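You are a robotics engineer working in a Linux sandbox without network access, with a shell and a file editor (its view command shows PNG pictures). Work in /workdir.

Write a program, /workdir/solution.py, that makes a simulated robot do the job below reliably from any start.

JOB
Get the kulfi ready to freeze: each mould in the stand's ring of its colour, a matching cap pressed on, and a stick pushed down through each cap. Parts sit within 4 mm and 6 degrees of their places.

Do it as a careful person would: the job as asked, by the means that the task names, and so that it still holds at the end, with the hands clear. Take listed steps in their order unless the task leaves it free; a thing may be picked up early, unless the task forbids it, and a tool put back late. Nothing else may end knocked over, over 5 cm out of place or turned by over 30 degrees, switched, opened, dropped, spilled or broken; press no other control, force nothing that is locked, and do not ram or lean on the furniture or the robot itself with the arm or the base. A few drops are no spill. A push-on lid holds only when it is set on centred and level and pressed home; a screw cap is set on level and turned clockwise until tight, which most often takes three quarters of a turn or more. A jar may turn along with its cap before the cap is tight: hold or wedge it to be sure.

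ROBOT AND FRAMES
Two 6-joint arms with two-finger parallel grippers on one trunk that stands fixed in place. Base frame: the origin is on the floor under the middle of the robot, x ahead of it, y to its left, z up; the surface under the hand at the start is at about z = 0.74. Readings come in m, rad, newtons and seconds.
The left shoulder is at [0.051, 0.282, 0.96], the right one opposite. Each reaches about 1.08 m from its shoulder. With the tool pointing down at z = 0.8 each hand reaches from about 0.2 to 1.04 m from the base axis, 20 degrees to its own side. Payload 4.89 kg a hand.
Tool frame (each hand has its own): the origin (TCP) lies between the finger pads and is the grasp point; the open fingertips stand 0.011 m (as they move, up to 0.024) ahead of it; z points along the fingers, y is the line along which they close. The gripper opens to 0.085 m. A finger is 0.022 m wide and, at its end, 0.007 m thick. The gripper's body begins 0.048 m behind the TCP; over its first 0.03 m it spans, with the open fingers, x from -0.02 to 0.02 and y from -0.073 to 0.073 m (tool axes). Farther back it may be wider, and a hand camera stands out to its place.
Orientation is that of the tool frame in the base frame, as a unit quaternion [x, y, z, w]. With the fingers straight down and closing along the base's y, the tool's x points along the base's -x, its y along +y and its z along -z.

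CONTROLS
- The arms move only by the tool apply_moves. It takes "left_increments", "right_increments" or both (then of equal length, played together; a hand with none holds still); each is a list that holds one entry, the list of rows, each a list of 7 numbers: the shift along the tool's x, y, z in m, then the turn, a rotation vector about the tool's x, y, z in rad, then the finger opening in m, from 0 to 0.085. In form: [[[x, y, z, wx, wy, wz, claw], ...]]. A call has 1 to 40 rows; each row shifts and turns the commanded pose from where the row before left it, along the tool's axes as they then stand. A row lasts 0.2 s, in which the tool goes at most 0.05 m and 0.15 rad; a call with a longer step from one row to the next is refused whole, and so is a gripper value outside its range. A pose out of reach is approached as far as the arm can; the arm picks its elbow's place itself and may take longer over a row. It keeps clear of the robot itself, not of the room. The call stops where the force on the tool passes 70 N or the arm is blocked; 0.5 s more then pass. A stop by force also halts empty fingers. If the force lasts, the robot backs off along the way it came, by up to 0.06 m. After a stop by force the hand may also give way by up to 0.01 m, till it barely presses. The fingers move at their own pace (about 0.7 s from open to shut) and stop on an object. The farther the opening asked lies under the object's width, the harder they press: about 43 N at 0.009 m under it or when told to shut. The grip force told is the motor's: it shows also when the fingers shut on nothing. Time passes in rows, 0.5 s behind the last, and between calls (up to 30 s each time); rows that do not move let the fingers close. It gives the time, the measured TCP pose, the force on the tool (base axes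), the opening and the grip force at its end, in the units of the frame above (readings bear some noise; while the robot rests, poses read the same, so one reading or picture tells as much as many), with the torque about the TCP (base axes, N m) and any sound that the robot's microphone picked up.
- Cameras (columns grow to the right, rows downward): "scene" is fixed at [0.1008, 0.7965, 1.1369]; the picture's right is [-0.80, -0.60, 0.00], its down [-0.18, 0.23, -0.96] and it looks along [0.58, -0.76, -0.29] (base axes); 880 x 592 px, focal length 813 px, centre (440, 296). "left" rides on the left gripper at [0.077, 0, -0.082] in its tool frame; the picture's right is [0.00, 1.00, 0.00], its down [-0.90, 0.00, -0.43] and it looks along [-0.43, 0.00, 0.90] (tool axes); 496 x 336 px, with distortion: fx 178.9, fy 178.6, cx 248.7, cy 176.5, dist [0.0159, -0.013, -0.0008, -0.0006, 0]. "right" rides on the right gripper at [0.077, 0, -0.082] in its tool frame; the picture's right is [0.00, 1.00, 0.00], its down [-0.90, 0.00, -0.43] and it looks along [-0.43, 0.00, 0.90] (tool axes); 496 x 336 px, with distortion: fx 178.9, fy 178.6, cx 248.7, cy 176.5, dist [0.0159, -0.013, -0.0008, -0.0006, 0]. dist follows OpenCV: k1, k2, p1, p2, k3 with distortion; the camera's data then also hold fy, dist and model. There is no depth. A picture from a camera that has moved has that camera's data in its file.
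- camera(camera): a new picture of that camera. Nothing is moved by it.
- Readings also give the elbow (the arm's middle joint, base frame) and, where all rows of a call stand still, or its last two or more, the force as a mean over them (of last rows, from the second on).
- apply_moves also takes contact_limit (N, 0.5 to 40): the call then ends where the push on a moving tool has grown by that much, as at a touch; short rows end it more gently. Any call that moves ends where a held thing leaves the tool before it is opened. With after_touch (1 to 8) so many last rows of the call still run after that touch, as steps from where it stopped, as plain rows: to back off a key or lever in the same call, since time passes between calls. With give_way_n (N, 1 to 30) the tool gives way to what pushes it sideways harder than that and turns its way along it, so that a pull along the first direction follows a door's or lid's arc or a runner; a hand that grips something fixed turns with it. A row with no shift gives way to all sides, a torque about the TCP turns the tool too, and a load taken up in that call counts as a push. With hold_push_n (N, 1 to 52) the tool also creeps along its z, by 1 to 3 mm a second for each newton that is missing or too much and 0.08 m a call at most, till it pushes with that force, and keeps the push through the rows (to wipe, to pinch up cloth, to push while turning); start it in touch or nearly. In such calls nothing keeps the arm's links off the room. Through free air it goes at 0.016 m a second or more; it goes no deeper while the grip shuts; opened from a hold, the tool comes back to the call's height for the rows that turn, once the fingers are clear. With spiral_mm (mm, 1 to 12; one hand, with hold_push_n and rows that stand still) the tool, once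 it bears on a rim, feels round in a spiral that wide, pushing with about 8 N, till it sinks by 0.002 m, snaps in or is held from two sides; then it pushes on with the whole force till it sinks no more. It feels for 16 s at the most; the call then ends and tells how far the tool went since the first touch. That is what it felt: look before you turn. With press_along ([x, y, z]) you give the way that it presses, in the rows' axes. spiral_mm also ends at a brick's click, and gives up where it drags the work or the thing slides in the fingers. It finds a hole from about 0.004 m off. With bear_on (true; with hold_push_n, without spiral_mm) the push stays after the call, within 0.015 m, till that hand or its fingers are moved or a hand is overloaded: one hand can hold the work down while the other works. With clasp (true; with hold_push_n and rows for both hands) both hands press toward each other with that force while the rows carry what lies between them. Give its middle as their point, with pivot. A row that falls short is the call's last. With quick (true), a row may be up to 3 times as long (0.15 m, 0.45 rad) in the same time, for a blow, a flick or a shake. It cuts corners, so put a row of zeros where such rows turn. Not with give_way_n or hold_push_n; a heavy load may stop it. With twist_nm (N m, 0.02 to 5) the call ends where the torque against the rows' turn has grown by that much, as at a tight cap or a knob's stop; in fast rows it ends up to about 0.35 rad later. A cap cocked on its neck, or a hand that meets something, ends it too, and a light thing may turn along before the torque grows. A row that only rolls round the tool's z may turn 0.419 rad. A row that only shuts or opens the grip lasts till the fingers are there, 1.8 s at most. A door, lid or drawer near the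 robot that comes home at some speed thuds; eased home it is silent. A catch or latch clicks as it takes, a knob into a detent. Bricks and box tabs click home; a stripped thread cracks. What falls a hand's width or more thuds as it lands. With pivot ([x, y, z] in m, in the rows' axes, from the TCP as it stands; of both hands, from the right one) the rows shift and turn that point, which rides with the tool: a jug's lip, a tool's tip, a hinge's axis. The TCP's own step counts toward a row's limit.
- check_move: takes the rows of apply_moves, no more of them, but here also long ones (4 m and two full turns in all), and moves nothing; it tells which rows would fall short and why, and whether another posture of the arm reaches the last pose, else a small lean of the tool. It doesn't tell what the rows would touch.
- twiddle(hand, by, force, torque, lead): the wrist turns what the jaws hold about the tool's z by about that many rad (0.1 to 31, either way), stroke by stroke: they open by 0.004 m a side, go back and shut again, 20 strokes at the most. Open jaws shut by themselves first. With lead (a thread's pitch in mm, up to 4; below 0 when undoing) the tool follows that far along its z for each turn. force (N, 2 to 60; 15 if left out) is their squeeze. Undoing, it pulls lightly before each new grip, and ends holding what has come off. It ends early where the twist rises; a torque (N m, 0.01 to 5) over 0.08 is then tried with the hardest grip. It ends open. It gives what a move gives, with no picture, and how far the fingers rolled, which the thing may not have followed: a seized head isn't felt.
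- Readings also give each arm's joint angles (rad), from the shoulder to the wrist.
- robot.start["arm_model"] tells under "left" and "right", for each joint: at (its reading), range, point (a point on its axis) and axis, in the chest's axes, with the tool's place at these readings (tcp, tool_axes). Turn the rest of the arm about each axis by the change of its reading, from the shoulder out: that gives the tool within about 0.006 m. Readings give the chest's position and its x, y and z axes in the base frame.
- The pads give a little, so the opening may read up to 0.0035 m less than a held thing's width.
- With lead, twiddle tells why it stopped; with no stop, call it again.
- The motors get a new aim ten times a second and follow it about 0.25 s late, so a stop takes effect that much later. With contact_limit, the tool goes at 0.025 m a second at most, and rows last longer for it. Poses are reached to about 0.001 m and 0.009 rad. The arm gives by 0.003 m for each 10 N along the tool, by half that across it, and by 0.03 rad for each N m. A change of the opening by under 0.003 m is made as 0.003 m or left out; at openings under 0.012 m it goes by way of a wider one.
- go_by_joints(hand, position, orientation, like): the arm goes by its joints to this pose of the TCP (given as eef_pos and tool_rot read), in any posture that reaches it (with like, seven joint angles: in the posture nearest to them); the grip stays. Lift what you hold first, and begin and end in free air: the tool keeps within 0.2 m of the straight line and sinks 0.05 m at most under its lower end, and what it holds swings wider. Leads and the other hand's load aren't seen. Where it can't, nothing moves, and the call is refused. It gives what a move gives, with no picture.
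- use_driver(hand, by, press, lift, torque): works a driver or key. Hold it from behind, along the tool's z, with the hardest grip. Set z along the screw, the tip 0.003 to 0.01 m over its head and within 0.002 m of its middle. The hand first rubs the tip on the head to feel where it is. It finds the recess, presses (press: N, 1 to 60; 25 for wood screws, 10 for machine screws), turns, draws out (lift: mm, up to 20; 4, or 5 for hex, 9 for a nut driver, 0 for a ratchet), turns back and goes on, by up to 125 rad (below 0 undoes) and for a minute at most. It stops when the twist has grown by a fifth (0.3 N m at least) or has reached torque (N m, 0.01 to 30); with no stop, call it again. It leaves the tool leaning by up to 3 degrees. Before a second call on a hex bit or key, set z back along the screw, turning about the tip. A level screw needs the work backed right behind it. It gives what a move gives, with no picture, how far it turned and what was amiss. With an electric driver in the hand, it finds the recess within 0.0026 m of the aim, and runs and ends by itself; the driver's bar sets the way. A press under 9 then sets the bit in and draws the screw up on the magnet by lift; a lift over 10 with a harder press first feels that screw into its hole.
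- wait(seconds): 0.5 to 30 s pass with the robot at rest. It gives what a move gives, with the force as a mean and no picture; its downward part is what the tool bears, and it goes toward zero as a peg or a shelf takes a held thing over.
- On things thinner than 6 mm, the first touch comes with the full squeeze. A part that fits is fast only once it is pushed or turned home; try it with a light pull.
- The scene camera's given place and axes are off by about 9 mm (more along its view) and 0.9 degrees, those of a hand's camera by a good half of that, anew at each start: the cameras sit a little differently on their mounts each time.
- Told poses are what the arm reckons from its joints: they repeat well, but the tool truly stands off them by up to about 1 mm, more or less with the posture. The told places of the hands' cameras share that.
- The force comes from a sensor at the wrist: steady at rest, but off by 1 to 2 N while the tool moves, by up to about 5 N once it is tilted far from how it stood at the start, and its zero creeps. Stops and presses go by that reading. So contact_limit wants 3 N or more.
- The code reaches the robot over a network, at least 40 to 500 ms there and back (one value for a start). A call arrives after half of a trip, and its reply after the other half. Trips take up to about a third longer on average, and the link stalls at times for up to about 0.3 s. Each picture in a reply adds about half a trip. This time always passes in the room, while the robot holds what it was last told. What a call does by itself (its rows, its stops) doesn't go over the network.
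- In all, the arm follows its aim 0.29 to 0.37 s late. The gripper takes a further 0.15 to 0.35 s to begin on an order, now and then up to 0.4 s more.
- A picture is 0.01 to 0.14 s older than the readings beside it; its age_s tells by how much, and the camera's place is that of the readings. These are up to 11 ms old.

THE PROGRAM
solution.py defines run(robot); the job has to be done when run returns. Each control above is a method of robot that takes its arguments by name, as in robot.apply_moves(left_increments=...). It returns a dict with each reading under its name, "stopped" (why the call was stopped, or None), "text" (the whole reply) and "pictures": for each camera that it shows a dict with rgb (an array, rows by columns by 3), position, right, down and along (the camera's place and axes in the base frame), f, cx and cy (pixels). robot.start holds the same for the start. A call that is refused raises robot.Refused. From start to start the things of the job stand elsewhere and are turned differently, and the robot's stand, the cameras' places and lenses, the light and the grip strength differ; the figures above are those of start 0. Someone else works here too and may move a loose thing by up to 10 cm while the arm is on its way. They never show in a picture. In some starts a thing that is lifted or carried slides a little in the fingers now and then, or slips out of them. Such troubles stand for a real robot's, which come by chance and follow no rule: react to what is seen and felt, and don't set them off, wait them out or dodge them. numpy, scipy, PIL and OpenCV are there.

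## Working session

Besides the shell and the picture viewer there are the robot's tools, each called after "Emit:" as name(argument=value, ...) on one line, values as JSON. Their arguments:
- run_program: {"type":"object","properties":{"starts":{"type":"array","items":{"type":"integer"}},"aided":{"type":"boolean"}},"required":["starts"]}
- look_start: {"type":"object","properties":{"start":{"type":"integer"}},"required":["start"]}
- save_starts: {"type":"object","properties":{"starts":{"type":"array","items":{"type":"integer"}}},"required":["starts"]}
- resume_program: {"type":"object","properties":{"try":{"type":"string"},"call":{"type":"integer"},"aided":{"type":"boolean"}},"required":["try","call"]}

Start 0 reads:
clock: 0.0
left_eef_pos: [0.6449, 0.2452, 1.0889]
left_tool_rot: [0.0, 1.0, 0.0, 0.0]
left_contact_force: [0.0, 0.0, 0.0]
left_wrist_torque: [0.0, 0.0, 0.0]
left_grip_width: 0.0852
left_finger_force: 0.0
left_joint angles: [0.068, 0.251, 0.0, 1.424, 1.676, 1.571, 0.068]
left_elbow: [0.165, 0.4061, 1.3719]
right_eef_pos: [0.6313, -0.4197, 1.011]
right_tool_rot: [0.0, 1.0, 0.0, 0.0]
right_contact_force: [0.0, 0.0, 0.0]
right_wrist_torque: [0.0, 0.0, 0.0]
right_grip_width: 0.0852
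right_finger_force: 0.1
right_joint angles: [-0.236, 0.197, 0.0, 1.695, 1.892, 1.571, -0.236]
right_elbow: [0.1432, -0.4331, 1.377]
chest position: [-0.0, -0.0001, 0.9601]
chest axes: [[1.0, 0.0, 0.0], [0.0, 1.0, 0.0], [0.0, 0.0, 1.0]]
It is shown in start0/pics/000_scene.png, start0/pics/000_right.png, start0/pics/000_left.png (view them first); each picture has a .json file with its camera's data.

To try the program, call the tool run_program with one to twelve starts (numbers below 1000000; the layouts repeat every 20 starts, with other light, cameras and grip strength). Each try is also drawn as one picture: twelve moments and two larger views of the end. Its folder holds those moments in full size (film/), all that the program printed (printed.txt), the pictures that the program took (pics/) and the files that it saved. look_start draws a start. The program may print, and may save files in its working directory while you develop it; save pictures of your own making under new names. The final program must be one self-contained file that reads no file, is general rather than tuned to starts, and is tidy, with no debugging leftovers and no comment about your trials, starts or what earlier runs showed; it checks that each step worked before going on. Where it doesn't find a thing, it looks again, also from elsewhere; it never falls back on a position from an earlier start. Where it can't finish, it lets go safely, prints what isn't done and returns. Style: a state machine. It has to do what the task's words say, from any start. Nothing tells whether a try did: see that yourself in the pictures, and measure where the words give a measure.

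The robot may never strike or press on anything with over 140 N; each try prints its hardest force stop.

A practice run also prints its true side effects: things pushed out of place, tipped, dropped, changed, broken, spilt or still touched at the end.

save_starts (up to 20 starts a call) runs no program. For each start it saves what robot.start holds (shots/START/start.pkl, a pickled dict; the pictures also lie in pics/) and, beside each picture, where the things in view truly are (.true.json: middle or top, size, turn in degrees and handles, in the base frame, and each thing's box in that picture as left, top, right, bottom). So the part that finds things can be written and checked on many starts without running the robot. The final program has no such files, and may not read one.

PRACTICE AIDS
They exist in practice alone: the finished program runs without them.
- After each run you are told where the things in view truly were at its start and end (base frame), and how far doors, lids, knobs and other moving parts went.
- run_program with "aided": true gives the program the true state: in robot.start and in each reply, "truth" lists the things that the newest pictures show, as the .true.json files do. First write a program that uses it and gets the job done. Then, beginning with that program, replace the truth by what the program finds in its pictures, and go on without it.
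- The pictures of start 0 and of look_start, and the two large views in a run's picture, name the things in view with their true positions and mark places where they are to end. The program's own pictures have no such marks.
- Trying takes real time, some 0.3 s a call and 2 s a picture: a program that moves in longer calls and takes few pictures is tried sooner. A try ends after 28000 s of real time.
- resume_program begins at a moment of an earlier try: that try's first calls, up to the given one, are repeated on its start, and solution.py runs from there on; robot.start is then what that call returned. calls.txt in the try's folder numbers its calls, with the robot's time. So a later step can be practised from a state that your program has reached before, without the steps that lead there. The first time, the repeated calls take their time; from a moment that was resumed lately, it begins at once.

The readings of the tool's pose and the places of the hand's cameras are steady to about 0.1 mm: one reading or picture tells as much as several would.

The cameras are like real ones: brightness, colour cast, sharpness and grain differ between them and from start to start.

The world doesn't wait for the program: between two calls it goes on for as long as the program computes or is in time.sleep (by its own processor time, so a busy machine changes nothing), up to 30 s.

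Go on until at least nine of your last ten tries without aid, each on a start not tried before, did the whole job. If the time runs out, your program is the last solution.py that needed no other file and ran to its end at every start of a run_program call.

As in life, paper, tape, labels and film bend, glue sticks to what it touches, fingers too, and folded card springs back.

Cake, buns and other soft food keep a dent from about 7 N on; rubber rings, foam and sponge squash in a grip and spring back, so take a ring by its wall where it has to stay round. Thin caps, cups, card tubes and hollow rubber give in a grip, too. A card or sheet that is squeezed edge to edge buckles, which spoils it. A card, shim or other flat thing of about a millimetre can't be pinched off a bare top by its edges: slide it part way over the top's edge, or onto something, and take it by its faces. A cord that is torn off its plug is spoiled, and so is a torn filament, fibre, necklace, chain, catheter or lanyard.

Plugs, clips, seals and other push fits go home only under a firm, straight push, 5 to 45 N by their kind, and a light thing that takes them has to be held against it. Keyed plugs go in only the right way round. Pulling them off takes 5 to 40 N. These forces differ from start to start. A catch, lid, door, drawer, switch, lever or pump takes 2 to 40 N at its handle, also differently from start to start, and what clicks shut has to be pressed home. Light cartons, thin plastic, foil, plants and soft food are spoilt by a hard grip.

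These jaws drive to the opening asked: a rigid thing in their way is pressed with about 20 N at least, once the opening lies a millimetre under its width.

```bash
cd /workdir && ls -laR . | head -50 && cat start0/pics/*.json && nproc && python3 -V && pip list 2>/dev/null
```

```text
.:
total 16
drwxr-xr-x  4 agent agent 4096 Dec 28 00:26 .
drwxr-xr-x 22 root  root  4096 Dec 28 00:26 ..
drwxr-xr-x  2 agent agent 4096 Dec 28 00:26 pics
drwxr-xr-x  3 agent agent 4096 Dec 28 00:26 start0

./pics:
total 8
drwxr-xr-x 2 agent agent 4096 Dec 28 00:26 .
drwxr-xr-x 4 agent agent 4096 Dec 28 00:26 ..

./start0:
total 12
drwxr-xr-x 3 agent agent 4096 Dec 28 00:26 .
drwxr-xr-x 4 agent agent 4096 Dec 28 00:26 ..
drwxr-xr-x 2 agent agent 4096 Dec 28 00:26 pics

./start0/pics:
total 1284
drwxr-xr-x 2 agent agent   4096 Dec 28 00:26 .
drwxr-xr-x 3 agent agent   4096 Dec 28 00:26 ..
-rw-r--r-- 1 agent agent    273 Jan  1  1970 000_left.json
-rw-r--r-- 1 agent agent 270360 Jan  1  1970 000_left.png
-rw-r--r-- 1 agent agent    269 Jan  1  1970 000_right.json
-rw-r--r-- 1 agent agent 241995 Jan  1  1970 000_right.png
-rw-r--r-- 1 agent agent    199 Jan  1  1970 000_scene.json
-rw-r--r-- 1 agent agent 773099 Jan  1  1970 000_scene.png
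{"position": [0.568, 0.2455, 1.1699], "right": [0.0001, 1.0, 0.0008], "down": [0.9036, -0.0004, 0.4284], "along": [0.4284, 0.0006, -0.9036], "f": 178.9, "cx": 248.7, "cy": 176.5, "fy": 178.6, "dist": [0.0159, -0.013, -0.0008, -0.0006, 0], "model": "radial", "age_s": 0.036}{"position": [0.5547, -0.42, 1.0926], "right": [-0.0, 1.0, 0.001], "down": [0.9037, -0.0004, 0.4282], "along": [0.4282, 0.001, -0.9037], "f": 178.9, "cx": 248.7, "cy": 176.5, "fy": 178.6, "dist": [0.0159, -0.013, -0.0008, -0.0006, 0], "model": "radial", "age_s": 0.021}{"position": [0.1008, 0.7965, 1.1369], "right": [-0.7973, -0.6036, 0.0], "down": [-0.1777, 0.2347, -0.9557], "along": [0.5769, -0.7619, -0.2944], "f": 813.3, "cx": 440.0, "cy": 296.0, "age_s": 0.032}2
Python 3.13.15
```

View /workdir/start0/pics/000_scene.png

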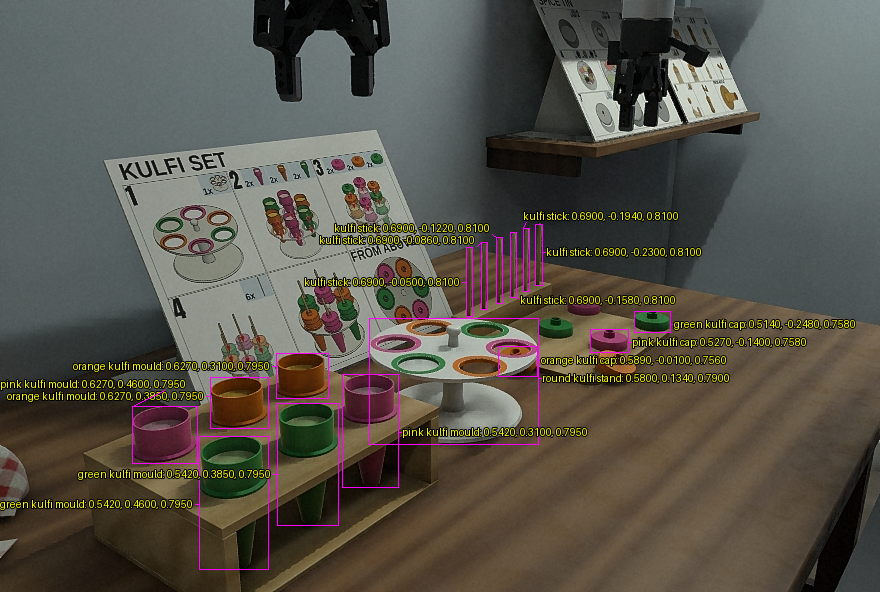

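View /workdir/start0/pics/000_right.png

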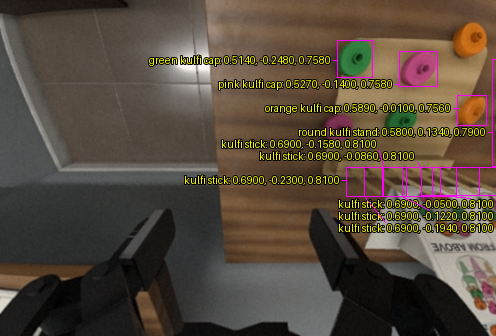

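View /workdir/start0/pics/000_left.png

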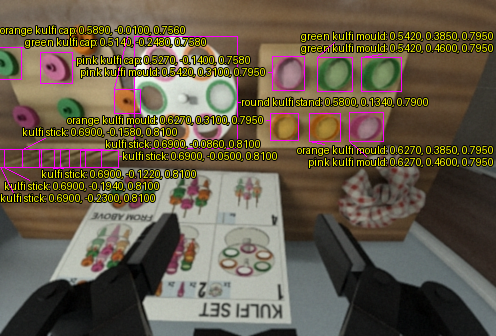

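Emit:
save_starts(starts=[0,1,2,3,4,5,6,7,8,9,10,11,12,13,14,15,16,17,18,19])

```text
shots/0: start.pkl, pics/000_scene.true.json, pics/000_right.true.json, pics/000_left.true.json
shots/1: start.pkl, pics/000_scene.true.json, pics/000_right.true.json, pics/000_left.true.json
shots/2: start.pkl, pics/000_scene.true.json, pics/000_right.true.json, pics/000_left.true.json
shots/3: start.pkl, pics/000_scene.true.json, pics/000_right.true.json, pics/000_left.true.json
shots/4: start.pkl, pics/000_scene.true.json, pics/000_right.true.json, pics/000_left.true.json
shots/5: start.pkl, pics/000_scene.true.json, pics/000_right.true.json, pics/000_left.true.json
shots/6: start.pkl, pics/000_scene.true.json, pics/000_right.true.json, pics/000_left.true.json
shots/7: start.pkl, pics/000_scene.true.json, pics/000_right.true.json, pics/000_left.true.json
shots/8: start.pkl, pics/000_scene.true.json, pics/000_right.true.json, pics/000_left.true.json
shots/9: start.pkl, pics/000_scene.true.json, pics/000_right.true.json, pics/000_left.true.json
shots/10: start.pkl, pics/000_scene.true.json, pics/000_right.true.json, pics/000_left.true.json
shots/11: start.pkl, pics/000_scene.true.json, pics/000_right.true.json, pics/000_left.true.json
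shots/12: start.pkl, pics/000_scene.true.json, pics/000_right.true.json, pics/000_left.true.json
shots/13: start.pkl, pics/000_scene.true.json, pics/000_right.true.json, pics/000_left.true.json
shots/14: start.pkl, pics/000_scene.true.json, pics/000_right.true.json, pics/000_left.true.json
shots/15: start.pkl, pics/000_scene.true.json, pics/000_right.true.json, pics/000_left.true.json
shots/16: start.pkl, pics/000_scene.true.json, pics/000_right.true.json, pics/000_left.true.json
shots/17: start.pkl, pics/000_scene.true.json, pics/000_right.true.json, pics/000_left.true.json
shots/18: start.pkl, pics/000_scene.true.json, pics/000_right.true.json, pics/000_left.true.json
shots/19: start.pkl, pics/000_scene.true.json, pics/000_right.true.json, pics/000_left.true.json
```

```bash
cd /workdir && ls -R shots | head -40; cat shots/0/pics/*scene*.true.json; python3 -c "
import numpy, scipy, cv2, PIL
print(numpy.__version__, scipy.__version__, cv2.__version__, PIL.__version__)"; free -g
```

```text
shots:
0
1
10
11
12
13
14
15
16
17
18
19
2
3
4
5
6
7
8
9

shots/0:
pics
start.pkl

shots/0/pics:
000_left.json
000_left.png
000_left.true.json
000_right.json
000_right.png
000_right.true.json
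000_scene.json
000_scene.png
000_scene.true.json

shots/1:
pics
start.pkl
{"time_s": 0.0, "things": [{"name": "round kulfi stand", "centre": [0.58, 0.134, 0.79], "size": [0.182, 0.18, 0.1], "yaw": -89.0, "tilt": 0, "foot_top_z": [0.74, 0.84], "box": [369, 318, 538, 444]}, {"name": "green kulfi mould", "centre": [0.542, 0.46, 0.795], "size": [0.049, 0.049, 0.098], "yaw": -90.0, "tilt": 0, "foot_top_z": [0.746, 0.844], "box": [199, 436, 268, 569]}, {"name": "kulfi stick", "centre": [0.69, -0.05, 0.81], "size": [0.006, 0.006, 0.125], "yaw": -90.0, "tilt": 0, "foot_top_z": [0.748, 0.873], "box": [466, 247, 472, 316]}, {"name": "orange kulfi mould", "centre": [0.627, 0.385, 0.795], "size": [0.049, 0.049, 0.098], "yaw": -90.0, "tilt": 0, "foot_top_z": [0.746, 0.844], "box": [210, 377, 268, 428]}, {"name": "kulfi stick", "centre": [0.69, -0.086, 0.81], "size": [0.006, 0.006, 0.125], "yaw": -90.0, "tilt": 0, "foot_top_z": [0.748, 0.873], "box": [481, 242, 487, 309]}, {"name": "pink kulfi mould", "centre": [0.542, 0.31, 0.795], "size": [0.049, 0.049, 0.098], "yaw": -90.0, "tilt": 0, "foot_top_z": [0.746, 0.844], "box": [342, 374, 398, 487]}, {"name": "kulfi stick", "centre": [0.69, -0.122, 0.81], "size": [0.006, 0.006, 0.125], "yaw": -90.0, "tilt": 0, "foot_top_z": [0.748, 0.873], "box": [496, 237, 502, 303]}, {"name": "green kulfi mould", "centre": [0.542, 0.385, 0.795], "size": [0.049, 0.049, 0.098], "yaw": -90.0, "tilt": 0, "foot_top_z": [0.746, 0.844], "box": [277, 403, 338, 525]}, {"name": "kulfi stick", "centre": [0.69, -0.158, 0.81], "size": [0.006, 0.006, 0.125], "yaw": -90.0, "tilt": 0, "foot_top_z": [0.748, 0.873], "box": [510, 232, 516, 297]}, {"name": "orange kulfi mould", "centre": [0.627, 0.31, 0.795], "size": [0.049, 0.049, 0.098], "yaw": -90.0, "tilt": 0, "foot_top_z":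 [0.746, 0.844], "box": [276, 353, 328, 398]}, {"name": "kulfi stick", "centre": [0.69, -0.194, 0.81], "size": [0.006, 0.006, 0.125], "yaw": -90.0, "tilt": 0, "foot_top_z": [0.748, 0.873], "box": [523, 228, 529, 291]}, {"name": "pink kulfi mould", "centre": [0.627, 0.46, 0.795], "size": [0.049, 0.049, 0.098], "yaw": -90.0, "tilt": 0, "foot_top_z": [0.746, 0.844], "box": [132, 406, 197, 463]}, {"name": "kulfi stick", "centre": [0.69, -0.23, 0.81], "size": [0.006, 0.006, 0.125], "yaw": -90.0, "tilt": 0, "foot_top_z": [0.748, 0.873], "box": [535, 224, 542, 285]}, {"name": "green kulfi cap", "centre": [0.514, -0.248, 0.758], "size": [0.049, 0.049, 0.02], "yaw": 156.0, "tilt": 0, "foot_top_z": [0.748, 0.768], "box": [634, 311, 670, 332]}, {"name": "orange kulfi cap", "centre": [0.589, -0.01, 0.756], "size": [0.049, 0.049, 0.02], "yaw": 72.0, "tilt": 15, "foot_top_z": [0.738, 0.773], "box": [498, 346, 537, 376]}, {"name": "pink kulfi cap", "centre": [0.527, -0.14, 0.758], "size": [0.049, 0.049, 0.02], "yaw": 90.0, "tilt": 0, "foot_top_z": [0.748, 0.768], "box": [590, 329, 628, 352]}]}2.3.5 1.16.1 4.12.0 12.3.0
               total        used        free      shared  buff/cache   available
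Mem:               3           0           3           0           0           3
Swap:              0           0           0
```

```bash
cd /workdir && cat > dump.py <<'E'
import json,sys,glob
for s in range(20):
    seen={}
    for c in ['scene','left','right']:
        for t in json.load(open(f'shots/{s}/pics/000_{c}.true.json'))['things']:
            seen[(t['name'],tuple(t['centre']))]=t
    print('---',s)
    for k in sorted(seen):
        t=seen[k]
        if 'stick' in k[0] or 'mould' in k[0]: continue
        print('  ',k[0],t['centre'],t['size'],t['yaw'],t['tilt'],t['foot_top_z'])
    print('   moulds',[(k[0][0],)+k[1] for k in sorted(seen) if 'mould' in k[0]])
    print('   sticks',[k[1] for k in sorted(seen) if 'stick' in k[0]])
E
python3 dump.py; python3 -c "
import pickle
d=pickle.load(open('shots/0/start.pkl','rb'))
for k,v in d.items():
    if k=='pictures':
        for c in v: print(c,{a:(b if a!='rgb' else b.shape) for a,b in v[c].items()})
    else: print(k,repr(v))
"
```

```text
--- 0
   green kulfi cap [0.514, -0.248, 0.758] [0.049, 0.049, 0.02] 156.0 0 [0.748, 0.768]
   orange kulfi cap [0.589, -0.01, 0.756] [0.049, 0.049, 0.02] 72.0 15 [0.738, 0.773]
   pink kulfi cap [0.527, -0.14, 0.758] [0.049, 0.049, 0.02] 90.0 0 [0.748, 0.768]
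   round kulfi stand [0.58, 0.134, 0.79] [0.182, 0.18, 0.1] -89.0 0 [0.74, 0.84]
   moulds [('g', 0.542, 0.385, 0.795), ('g', 0.542, 0.46, 0.795), ('o', 0.627, 0.31, 0.795), ('o', 0.627, 0.385, 0.795), ('p', 0.542, 0.31, 0.795), ('p', 0.627, 0.46, 0.795)]
   sticks [(0.69, -0.23, 0.81), (0.69, -0.194, 0.81), (0.69, -0.158, 0.81), (0.69, -0.122, 0.81), (0.69, -0.086, 0.81), (0.69, -0.05, 0.81)]
--- 1
   green kulfi cap [0.48, -0.15, 0.755] [0.049, 0.049, 0.02] 116.0 12 [0.74, 0.77]
   orange kulfi cap [0.643, 0.092, 0.755] [0.049, 0.049, 0.02] -72.0 14 [0.738, 0.772]
   pink kulfi cap [0.497, -0.025, 0.758] [0.049, 0.049, 0.02] 161.0 0 [0.748, 0.768]
   round kulfi stand [0.58, 0.239, 0.79] [0.182, 0.18, 0.1] -90.0 0 [0.74, 0.84]
   moulds [('g', 0.542, 0.485, 0.795), ('g', 0.542, 0.56, 0.795), ('o', 0.627, 0.41, 0.795), ('o', 0.627, 0.485, 0.795), ('p', 0.542, 0.41, 0.795), ('p', 0.627, 0.56, 0.795)]
   sticks [(0.69, -0.13, 0.81), (0.69, -0.094, 0.81), (0.69, -0.058, 0.81), (0.69, -0.022, 0.81), (0.69, 0.014, 0.81), (0.69, 0.05, 0.81)]
--- 2
   green kulfi cap [0.589, -0.137, 0.758] [0.049, 0.049, 0.02] 94.0 0 [0.748, 0.768]
   orange kulfi cap [0.669, 0.021, 0.758] [0.049, 0.049, 0.02] 139.0 0 [0.748, 0.768]
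   pink kulfi cap [0.584, -0.059, 0.758] [0.049, 0.049, 0.02] 94.0 0 [0.748, 0.768]
   round kulfi stand [0.634, 0.217, 0.79] [0.182, 0.18, 0.1] -86.0 0 [0.74, 0.84]
   moulds [('g', 0.588, 0.566, 0.795), ('g', 0.592, 0.491, 0.795), ('o', 0.677, 0.496, 0.795), ('o', 0.681, 0.421, 0.795), ('p', 0.596, 0.416, 0.795), ('p', 0.673, 0.571, 0.795)]
   sticks [(0.74, 0.042, 0.81), (0.743, 0.006, 0.81), (0.745, -0.029, 0.81), (0.748, -0.065, 0.81), (0.75, -0.101, 0.81), (0.753, -0.137, 0.81)]
--- 3
   green kulfi cap [0.491, -0.204, 0.755] [0.049, 0.049, 0.02] 113.0 13 [0.738, 0.772]
   orange kulfi cap [0.607, -0.012, 0.758] [0.049, 0.049, 0.02] 90.0 0 [0.748, 0.768]
   pink kulfi cap [0.514, -0.086, 0.758] [0.049, 0.049, 0.02] -147.0 0 [0.748, 0.768]
   round kulfi stand [0.544, 0.154, 0.79] [0.182, 0.18, 0.1] -92.0 0 [0.74, 0.84]
   moulds [('g', 0.542, 0.435, 0.795), ('g', 0.542, 0.51, 0.795), ('o', 0.627, 0.36, 0.795), ('o', 0.627, 0.435, 0.795), ('p', 0.542, 0.36, 0.795), ('p', 0.627, 0.51, 0.795)]
   sticks [(0.69, -0.18, 0.81), (0.69, -0.144, 0.81), (0.69, -0.108, 0.81), (0.69, -0.072, 0.81), (0.69, -0.036, 0.81), (0.69, 0.0, 0.81)]
--- 4
   green kulfi cap [0.482, -0.211, 0.755] [0.049, 0.049, 0.02] 66.0 11 [0.739, 0.771]
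   orange kulfi cap [0.641, 0.005, 0.758] [0.049, 0.049, 0.02] -67.0 0 [0.748, 0.768]
   pink kulfi cap [0.531, -0.115, 0.758] [0.049, 0.049, 0.02] 70.0 0 [0.748, 0.768]
   round kulfi stand [0.581, 0.184, 0.79] [0.182, 0.18, 0.1] -89.0 0 [0.74, 0.84]
   moulds [('g', 0.536, 0.522, 0.795), ('g', 0.538, 0.447, 0.795), ('o', 0.623, 0.449, 0.795), ('o', 0.624, 0.374, 0.795), ('p', 0.539, 0.372, 0.795), ('p', 0.621, 0.524, 0.795)]
   sticks [(0.687, -0.185, 0.81), (0.688, -0.149, 0.81), (0.689, -0.113, 0.81), (0.69, -0.077, 0.81), (0.69, -0.041, 0.81), (0.691, -0.005, 0.81)]
--- 5
   green kulfi cap [0.837, -0.173, 0.755] [0.049, 0.049, 0.02] 82.0 13 [0.739, 0.772]
   orange kulfi cap [0.718, -0.008, 0.755] [0.049, 0.049, 0.02] 5.0 13 [0.739, 0.771]
   pink kulfi cap [0.792, -0.001, 0.754] [0.049, 0.049, 0.02] 89.0 11 [0.74, 0.769]
   round kulfi stand [0.688, 0.146, 0.79] [0.182, 0.18, 0.1] -87.0 0 [0.74, 0.84]
   moulds [('g', 0.634, 0.465, 0.795), ('g', 0.64, 0.39, 0.795), ('o', 0.725, 0.396, 0.795), ('o', 0.73, 0.321, 0.795), ('p', 0.646, 0.315, 0.795), ('p', 0.719, 0.471, 0.795)]
   sticks [(0.79, -0.23, 0.81), (0.79, -0.194, 0.81), (0.79, -0.158, 0.81), (0.79, -0.122, 0.81), (0.79, -0.086, 0.81), (0.79, -0.05, 0.81)]
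--- 6
   green kulfi cap [0.504, -0.234, 0.758] [0.049, 0.049, 0.02] -145.0 0 [0.748, 0.768]
   orange kulfi cap [0.608, -0.016, 0.757] [0.049, 0.049, 0.02] -99.0 18 [0.739, 0.776]
   pink kulfi cap [0.527, -0.14, 0.758] [0.049, 0.049, 0.02] 90.0 0 [0.748, 0.768]
   round kulfi stand [0.545, 0.139, 0.79] [0.182, 0.18, 0.1] -99.0 0 [0.74, 0.84]
   moulds [('g', 0.55, 0.394, 0.795), ('g', 0.553, 0.469, 0.795), ('o', 0.632, 0.315, 0.795), ('o', 0.635, 0.39, 0.795), ('p', 0.547, 0.319, 0.795), ('p', 0.638, 0.465, 0.795)]
   sticks [(0.69, -0.23, 0.81), (0.69, -0.194, 0.81), (0.69, -0.158, 0.81), (0.69, -0.122, 0.81), (0.69, -0.086, 0.81), (0.69, -0.05, 0.81)]
--- 7
   green kulfi cap [0.498, -0.116, 0.758] [0.049, 0.049, 0.02] -60.0 0 [0.748, 0.768]
   orange kulfi cap [0.63, 0.045, 0.758] [0.049, 0.049, 0.02] 73.0 0 [0.748, 0.768]
   pink kulfi cap [0.515, -0.036, 0.758] [0.049, 0.049, 0.02] 91.0 0 [0.748, 0.768]
   round kulfi stand [0.549, 0.223, 0.79] [0.182, 0.18, 0.1] -99.0 0 [0.74, 0.84]
   moulds [('g', 0.542, 0.485, 0.795), ('g', 0.542, 0.56, 0.795), ('o', 0.627, 0.41, 0.795), ('o', 0.627, 0.485, 0.795), ('p', 0.542, 0.41, 0.795), ('p', 0.627, 0.56, 0.795)]
   sticks [(0.677, 0.02, 0.81), (0.677, 0.056, 0.81), (0.678, -0.052, 0.81), (0.678, -0.016, 0.81), (0.679, -0.124, 0.81), (0.679, -0.088, 0.81)]
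--- 8
   green kulfi cap [0.571, -0.157, 0.756] [0.049, 0.049, 0.02] 139.0 14 [0.738, 0.773]
   orange kulfi cap [0.681, 0.039, 0.758] [0.049, 0.049, 0.02] 88.0 0 [0.748, 0.768]
   pink kulfi cap [0.563, -0.036, 0.758] [0.049, 0.049, 0.02] 58.0 0 [0.748, 0.768]
   round kulfi stand [0.617, 0.224, 0.79] [0.182, 0.18, 0.1] -86.0 0 [0.74, 0.84]
   moulds [('g', 0.589, 0.493, 0.795), ('g', 0.589, 0.568, 0.795), ('o', 0.674, 0.494, 0.795), ('o', 0.675, 0.419, 0.795), ('p', 0.59, 0.418, 0.795), ('p', 0.674, 0.569, 0.795)]
   sticks [(0.76, -0.131, 0.81), (0.761, -0.095, 0.81), (0.762, -0.059, 0.81), (0.762, -0.023, 0.81), (0.763, 0.013, 0.81), (0.764, 0.049, 0.81)]
--- 9
   green kulfi cap [0.498, -0.137, 0.758] [0.049, 0.049, 0.02] -127.0 0 [0.748, 0.768]
   orange kulfi cap [0.627, 0.054, 0.758] [0.049, 0.049, 0.02] 49.0 0 [0.748, 0.768]
   pink kulfi cap [0.505, -0.051, 0.758] [0.049, 0.049, 0.02] 36.0 0 [0.748, 0.768]
   round kulfi stand [0.585, 0.23, 0.79] [0.182, 0.18, 0.1] -96.0 0 [0.74, 0.84]
   moulds [('g', 0.542, 0.485, 0.795), ('g', 0.542, 0.56, 0.795), ('o', 0.627, 0.41, 0.795), ('o', 0.627, 0.485, 0.795), ('p', 0.542, 0.41, 0.795), ('p', 0.627, 0.56, 0.795)]
   sticks [(0.682, 0.011, 0.81), (0.682, 0.047, 0.81), (0.683, -0.097, 0.81), (0.683, -0.061, 0.81), (0.683, -0.025, 0.81), (0.684, -0.133, 0.81)]
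--- 10
   green kulfi cap [0.501, -0.218, 0.758] [0.049, 0.049, 0.02] 177.0 0 [0.748, 0.768]
   orange kulfi cap [0.489, -0.045, 0.758] [0.049, 0.049, 0.02] 159.0 0 [0.748, 0.768]
   pink kulfi cap [0.498, -0.14, 0.758] [0.049, 0.049, 0.02] -69.0 0 [0.748, 0.768]
   round kulfi stand [0.547, 0.118, 0.79] [0.182, 0.18, 0.1] -102.0 0 [0.74, 0.84]
   moulds [('g', 0.542, 0.385, 0.795), ('g', 0.542, 0.46, 0.795), ('o', 0.627, 0.31, 0.795), ('o', 0.627, 0.385, 0.795), ('p', 0.542, 0.31, 0.795), ('p', 0.627, 0.46, 0.795)]
   sticks [(0.69, -0.23, 0.81), (0.69, -0.194, 0.81), (0.69, -0.158, 0.81), (0.69, -0.122, 0.81), (0.69, -0.086, 0.81), (0.69, -0.05, 0.81)]
--- 11
   green kulfi cap [0.664, -0.081, 0.758] [0.049, 0.049, 0.02] 102.0 0 [0.748, 0.768]
   orange kulfi cap [0.762, 0.125, 0.758] [0.049, 0.049, 0.02] 26.0 0 [0.748, 0.768]
   pink kulfi cap [0.677, 0.01, 0.758] [0.049, 0.049, 0.02] 90.0 0 [0.748, 0.768]
   round kulfi stand [0.715, 0.308, 0.79] [0.182, 0.18, 0.1] -92.0 0 [0.74, 0.84]
   moulds [('g', 0.694, 0.615, 0.795), ('g', 0.698, 0.54, 0.795), ('o', 0.783, 0.544, 0.795), ('o', 0.786, 0.469, 0.795), ('p', 0.701, 0.465, 0.795), ('p', 0.779, 0.619, 0.795)]
   sticks [(0.84, -0.08, 0.81), (0.84, -0.044, 0.81), (0.84, -0.008, 0.81), (0.84, 0.028, 0.81), (0.84, 0.064, 0.81), (0.84, 0.1, 0.81)]
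--- 12
   green kulfi cap [0.624, -0.196, 0.755] [0.049, 0.049, 0.02] 113.0 12 [0.739, 0.771]
   orange kulfi cap [0.796, -0.02, 0.758] [0.049, 0.049, 0.02] 156.0 0 [0.748, 0.768]
   pink kulfi cap [0.664, -0.058, 0.758] [0.049, 0.049, 0.02] 174.0 0 [0.748, 0.768]
   round kulfi stand [0.725, 0.187, 0.79] [0.182, 0.18, 0.1] -91.0 0 [0.74, 0.84]
   moulds [('g', 0.692, 0.435, 0.795), ('g', 0.692, 0.51, 0.795), ('o', 0.777, 0.36, 0.795), ('o', 0.777, 0.435, 0.795), ('p', 0.692, 0.36, 0.795), ('p', 0.777, 0.51, 0.795)]
   sticks [(0.842, -0.185, 0.81), (0.843, -0.149, 0.81), (0.843, -0.113, 0.81), (0.844, -0.077, 0.81), (0.844, -0.041, 0.81), (0.845, -0.005, 0.81)]
--- 13
   green kulfi cap [0.563, -0.172, 0.758] [0.049, 0.049, 0.02] 30.0 0 [0.748, 0.768]
   orange kulfi cap [0.641, -0.004, 0.758] [0.049, 0.049, 0.02] 109.0 0 [0.748, 0.768]
   pink kulfi cap [0.531, -0.09, 0.757] [0.049, 0.049, 0.02] -77.0 20 [0.738, 0.777]
   round kulfi stand [0.601, 0.154, 0.79] [0.182, 0.18, 0.1] -97.0 0 [0.74, 0.84]
   moulds [('g', 0.592, 0.435, 0.795), ('g', 0.592, 0.51, 0.795), ('o', 0.677, 0.36, 0.795), ('o', 0.677, 0.435, 0.795), ('p', 0.592, 0.36, 0.795), ('p', 0.677, 0.51, 0.795)]
   sticks [(0.739, -0.184, 0.81), (0.739, -0.148, 0.81), (0.739, -0.112, 0.81), (0.739, -0.076, 0.81), (0.739, -0.04, 0.81), (0.739, -0.004, 0.81)]
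--- 14
   green kulfi cap [0.599, -0.206, 0.758] [0.049, 0.049, 0.02] 102.0 0 [0.748, 0.768]
   orange kulfi cap [0.677, -0.031, 0.758] [0.049, 0.049, 0.02] -160.0 0 [0.748, 0.768]
   pink kulfi cap [0.546, -0.139, 0.758] [0.049, 0.049, 0.02] 16.0 0 [0.748, 0.768]
   round kulfi stand [0.614, 0.16, 0.79] [0.182, 0.18, 0.1] -78.0 0 [0.74, 0.84]
   moulds [('g', 0.591, 0.518, 0.795), ('g', 0.592, 0.443, 0.795), ('o', 0.677, 0.444, 0.795), ('o', 0.678, 0.369, 0.795), ('p', 0.593, 0.368, 0.795), ('p', 0.676, 0.519, 0.795)]
   sticks [(0.722, -0.007, 0.81), (0.73, -0.042, 0.81), (0.738, -0.078, 0.81), (0.745, -0.113, 0.81), (0.753, -0.148, 0.81), (0.761, -0.183, 0.81)]
--- 15
   green kulfi cap [0.565, -0.215, 0.756] [0.049, 0.049, 0.02] 95.0 14 [0.738, 0.773]
   orange kulfi cap [0.695, 0.011, 0.758] [0.049, 0.049, 0.02] 152.0 0 [0.748, 0.768]
   pink kulfi cap [0.554, -0.083, 0.758] [0.049, 0.049, 0.02] -122.0 0 [0.748, 0.768]
   round kulfi stand [0.611, 0.178, 0.79] [0.182, 0.18, 0.1] -107.0 0 [0.74, 0.84]
   moulds [('g', 0.592, 0.435, 0.795), ('g', 0.592, 0.51, 0.795), ('o', 0.677, 0.36, 0.795), ('o', 0.677, 0.435, 0.795), ('p', 0.592, 0.36, 0.795), ('p', 0.677, 0.51, 0.795)]
   sticks [(0.751, -0.035, 0.81), (0.751, 0.001, 0.81), (0.752, -0.107, 0.81), (0.752, -0.071, 0.81), (0.753, -0.179, 0.81), (0.753, -0.143, 0.81)]
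--- 16
   green kulfi cap [0.677, -0.268, 0.758] [0.049, 0.049, 0.02] 90.0 0 [0.748, 0.768]
   orange kulfi cap [0.749, -0.06, 0.756] [0.049, 0.049, 0.02] -173.0 14 [0.739, 0.772]
   pink kulfi cap [0.677, -0.19, 0.758] [0.049, 0.049, 0.02] 90.0 0 [0.748, 0.768]
   round kulfi stand [0.729, 0.1, 0.79] [0.182, 0.18, 0.1] -89.0 0 [0.74, 0.84]
   moulds [('g', 0.701, 0.41, 0.795), ('g', 0.702, 0.335, 0.795), ('o', 0.787, 0.336, 0.795), ('o', 0.788, 0.261, 0.795), ('p', 0.703, 0.26, 0.795), ('p', 0.786, 0.411, 0.795)]
   sticks [(0.84, -0.28, 0.81), (0.84, -0.244, 0.81), (0.84, -0.208, 0.81), (0.84, -0.172, 0.81), (0.84, -0.136, 0.81), (0.84, -0.1, 0.81)]
--- 17
   green kulfi cap [0.641, -0.172, 0.757] [0.049, 0.049, 0.02] 77.0 19 [0.738, 0.776]
   orange kulfi cap [0.739, 0.059, 0.758] [0.049, 0.049, 0.02] -80.0 0 [0.748, 0.768]
   pink kulfi cap [0.625, -0.041, 0.758] [0.049, 0.049, 0.02] -165.0 0 [0.748, 0.768]
   round kulfi stand [0.654, 0.219, 0.79] [0.182, 0.18, 0.1] -99.0 0 [0.74, 0.84]
   moulds [('g', 0.642, 0.485, 0.795), ('g', 0.642, 0.56, 0.795), ('o', 0.727, 0.41, 0.795), ('o', 0.727, 0.485, 0.795), ('p', 0.642, 0.41, 0.795), ('p', 0.727, 0.56, 0.795)]
   sticks [(0.797, 0.05, 0.81), (0.798, 0.014, 0.81), (0.8, -0.022, 0.81), (0.802, -0.058, 0.81), (0.804, -0.094, 0.81), (0.806, -0.13, 0.81)]
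--- 18
   green kulfi cap [0.581, -0.214, 0.757] [0.049, 0.049, 0.02] -140.0 19 [0.737, 0.778]
   orange kulfi cap [0.655, 0.007, 0.758] [0.049, 0.049, 0.02] -85.0 0 [0.748, 0.768]
   pink kulfi cap [0.577, -0.09, 0.758] [0.049, 0.049, 0.02] 90.0 0 [0.748, 0.768]
   round kulfi stand [0.598, 0.186, 0.79] [0.182, 0.18, 0.1] -104.0 0 [0.74, 0.84]
   moulds [('g', 0.591, 0.51, 0.795), ('g', 0.592, 0.435, 0.795), ('o', 0.677, 0.436, 0.795), ('o', 0.678, 0.361, 0.795), ('p', 0.593, 0.36, 0.795), ('p', 0.676, 0.511, 0.795)]
   sticks [(0.74, -0.18, 0.81), (0.74, -0.144, 0.81), (0.74, -0.108, 0.81), (0.74, -0.072, 0.81), (0.74, -0.036, 0.81), (0.74, 0.0, 0.81)]
--- 19
   green kulfi cap [0.62, -0.199, 0.758] [0.049, 0.049, 0.02] 120.0 0 [0.748, 0.768]
   orange kulfi cap [0.655, 0.05, 0.754] [0.049, 0.049, 0.02] -90.0 11 [0.74, 0.769]
   pink kulfi cap [0.6, -0.127, 0.758] [0.049, 0.049, 0.02] 91.0 0 [0.748, 0.768]
   round kulfi stand [0.685, 0.186, 0.79] [0.182, 0.18, 0.1] -94.0 0 [0.74, 0.84]
   moulds [('g', 0.642, 0.435, 0.795), ('g', 0.642, 0.51, 0.795), ('o', 0.727, 0.36, 0.795), ('o', 0.727, 0.435, 0.795), ('p', 0.642, 0.36, 0.795), ('p', 0.727, 0.51, 0.795)]
   sticks [(0.79, -0.18, 0.81), (0.79, -0.144, 0.81), (0.79, -0.108, 0.81), (0.79, -0.072, 0.81), (0.79, -0.036, 0.81), (0.79, 0.0, 0.81)]
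stopped None
text 'clock: 0.0\nleft_eef_pos: [0.6449, 0.2452, 1.0889]\nleft_tool_rot: [0.0, 1.0, 0.0, 0.0]\nleft_contact_force: [0.0, 0.0, 0.0]\nleft_wrist_torque: [0.0, 0.0, 0.0]\nleft_grip_width: 0.0852\nleft_finger_force: 0.0\nleft_joint angles: [0.068, 0.251, 0.0, 1.424, 1.676, 1.571, 0.068]\nleft_elbow: [0.165, 0.4061, 1.3719]\nright_eef_pos: [0.6313, -0.4197, 1.011]\nright_tool_rot: [0.0, 1.0, 0.0, 0.0]\nright_contact_force: [0.0, 0.0, 0.0]\nright_wrist_torque: [0.0, 0.0, 0.0]\nright_grip_width: 0.0852\nright_finger_force: 0.1\nright_joint angles: [-0.236, 0.197, 0.0, 1.695, 1.892, 1.571, -0.236]\nright_elbow: [0.1432, -0.4331, 1.377]\nchest position: [-0.0, -0.0001, 0.9601]\nchest axes: [[1.0, 0.0, 0.0], [0.0, 1.0, 0.0], [0.0, 0.0, 1.0]]'
clock 0.0
left_eef_pos [0.6449, 0.2452, 1.0889]
left_tool_rot [0.0, 1.0, 0.0, 0.0]
left_contact_force [0.0, 0.0, 0.0]
left_wrist_torque [0.0, 0.0, 0.0]
left_grip_width 0.0852
left_finger_force 0.0
left_joint angles [0.068, 0.251, 0.0, 1.424, 1.676, 1.571, 0.068]
left_elbow [0.165, 0.4061, 1.3719]
right_eef_pos [0.6313, -0.4197, 1.011]
right_tool_rot [0.0, 1.0, 0.0, 0.0]
right_contact_force [0.0, 0.0, 0.0]
right_wrist_torque [0.0, 0.0, 0.0]
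right_grip_width 0.0852
right_finger_force 0.1
right_joint angles [-0.236, 0.197, 0.0, 1.695, 1.892, 1.571, -0.236]
right_elbow [0.1432, -0.4331, 1.377]
chest position [-0.0, -0.0001, 0.9601]
chest axes [[1.0, 0.0, 0.0], [0.0, 1.0, 0.0], [0.0, 0.0, 1.0]]
scene {'position': array([0.1008, 0.7965, 1.1369]), 'right': array([-0.7973, -0.6036,  0.    ]), 'down': array([-0.1777,  0.2347, -0.9557]), 'along': array([ 0.5769, -0.7619, -0.2944]), 'f': 813.3, 'cx': 440.0, 'cy': 296.0, 'age_s': 0.032, 'rgb': (592, 880, 3)}
right {'position': array([ 0.5547, -0.42  ,  1.0926]), 'right': array([-0.   ,  1.   ,  0.001]), 'down': array([ 9.037e-01, -4.000e-04,  4.282e-01]), 'along': array([ 0.4282,  0.001 , -0.9037]), 'f': 178.9, 'cx': 248.7, 'cy': 176.5, 'fy': 178.6, 'dist': array([ 0.0159, -0.013 , -0.0008, -0.0006,  0.    ]), 'model': 'radial', 'age_s': 0.021, 'rgb': (336, 496, 3)}
left {'position': array([0.568 , 0.2455, 1.1699]), 'right': array([1.e-04, 1.e+00, 8.e-04]), 'down': array([ 9.036e-01, -4.000e-04,  4.284e-01]), 'along': array([ 4.284e-01,  6.000e-04, -9.036e-01]), 'f': 178.9, 'cx': 248.7, 'cy': 176.5, 'fy': 178.6, 'dist': array([ 0.0159, -0.013 , -0.0008, -0.0006,  0.    ]), 'model': 'radial', 'age_s': 0.036, 'rgb': (336, 496, 3)}
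arm_model {'left': {'at': [0.06877, 0.25115, 0.0, 1.42367, 1.67499, 1.5708, 0.06877], 'range': [[-2.96706, 2.96706], [-1.65806, 1.95477], [0.0, 0.0], [0.03491, 2.86234], [-1.15192, 4.76475], [-2.96706, 2.96706], [-3.05433, 3.05433]], 'point': [[0.06, 0.42, 0.0], [0.0505, 0.2823, 0.0], [0.0505, 0.2823, 0.0], [0.1649, 0.4058, 0.4117], [0.5539, 0.379, 0.371], [0.5451, 0.2523, 0.371], [0.6449, 0.2454, 0.271]], 'axis': [[0.0, 0.0, -1.0], [0.0687, 0.9976, 0.0], [0.0, 0.0, 0.0], [0.0687, 0.9976, 0.0], [-0.0687, -0.9976, 0.0], [0.9976, -0.0687, 0.0001], [-0.0001, 0.0, 1.0]], 'slides': [False, False, False, False, False, False, False], 'tcp': [0.6449, 0.2454, 0.1289], 'tool_axes': [[-1.0, 0.0, -0.0001], [0.0, 1.0, 0.0], [0.0001, 0.0, -1.0]]}, 'right': {'at': [-0.23632, 0.19775, 0.0, 1.69384, 1.89141, 1.57062, -0.23649], 'range': [[-2.96706, 2.96706], [-1.65806, 1.95477], [0.0, 0.0], [0.03491, 2.86234], [-1.15192, 4.76475], [-2.96706, 2.96706], [-3.05433, 3.05433]], 'point': [[0.06, -0.42, 0.0], [0.0923, -0.2858, 0.0], [0.0923, -0.2858, 0.0], [0.1428, -0.4328, 0.4167], [0.5045, -0.5199, 0.2931], [0.5342, -0.3964, 0.2931], [0.6314, -0.4198, 0.1931]], 'axis': [[0.0, 0.0, 1.0], [0.2342, 0.9722, 0.0], [0.0, 0.0, 0.0], [0.2342, 0.9722, 0.0], [-0.2342, -0.9722, 0.0], [-0.9722, 0.2342, 0.0002], [-0.0002, 0.0002, -1.0]], 'slides': [False, False, False, False, False, False, False], 'tcp': [0.6314, -0.4198, 0.051], 'tool_axes': [[-1.0, -0.0001, 0.0002], [-0.0001, 1.0, 0.0002], [-0.0002, 0.0002, -1.0]]}}
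```

```bash
cd /workdir && python3 -c "
import pickle,numpy as np,cv2
ims=[pickle.load(open(f'shots/{s}/start.pkl','rb'))['pictures'] for s in range(20)]
for k in range(0,20,4):
    r=[ims[s]['scene']['rgb'] for s in range(k,k+4)]
    m=np.vstack([np.hstack(r[:2]),np.hstack(r[2:])])
    cv2.imwrite(f'/tmp/sc{k}.png',m[...,::-1])
"
```

```text
(no output)
```

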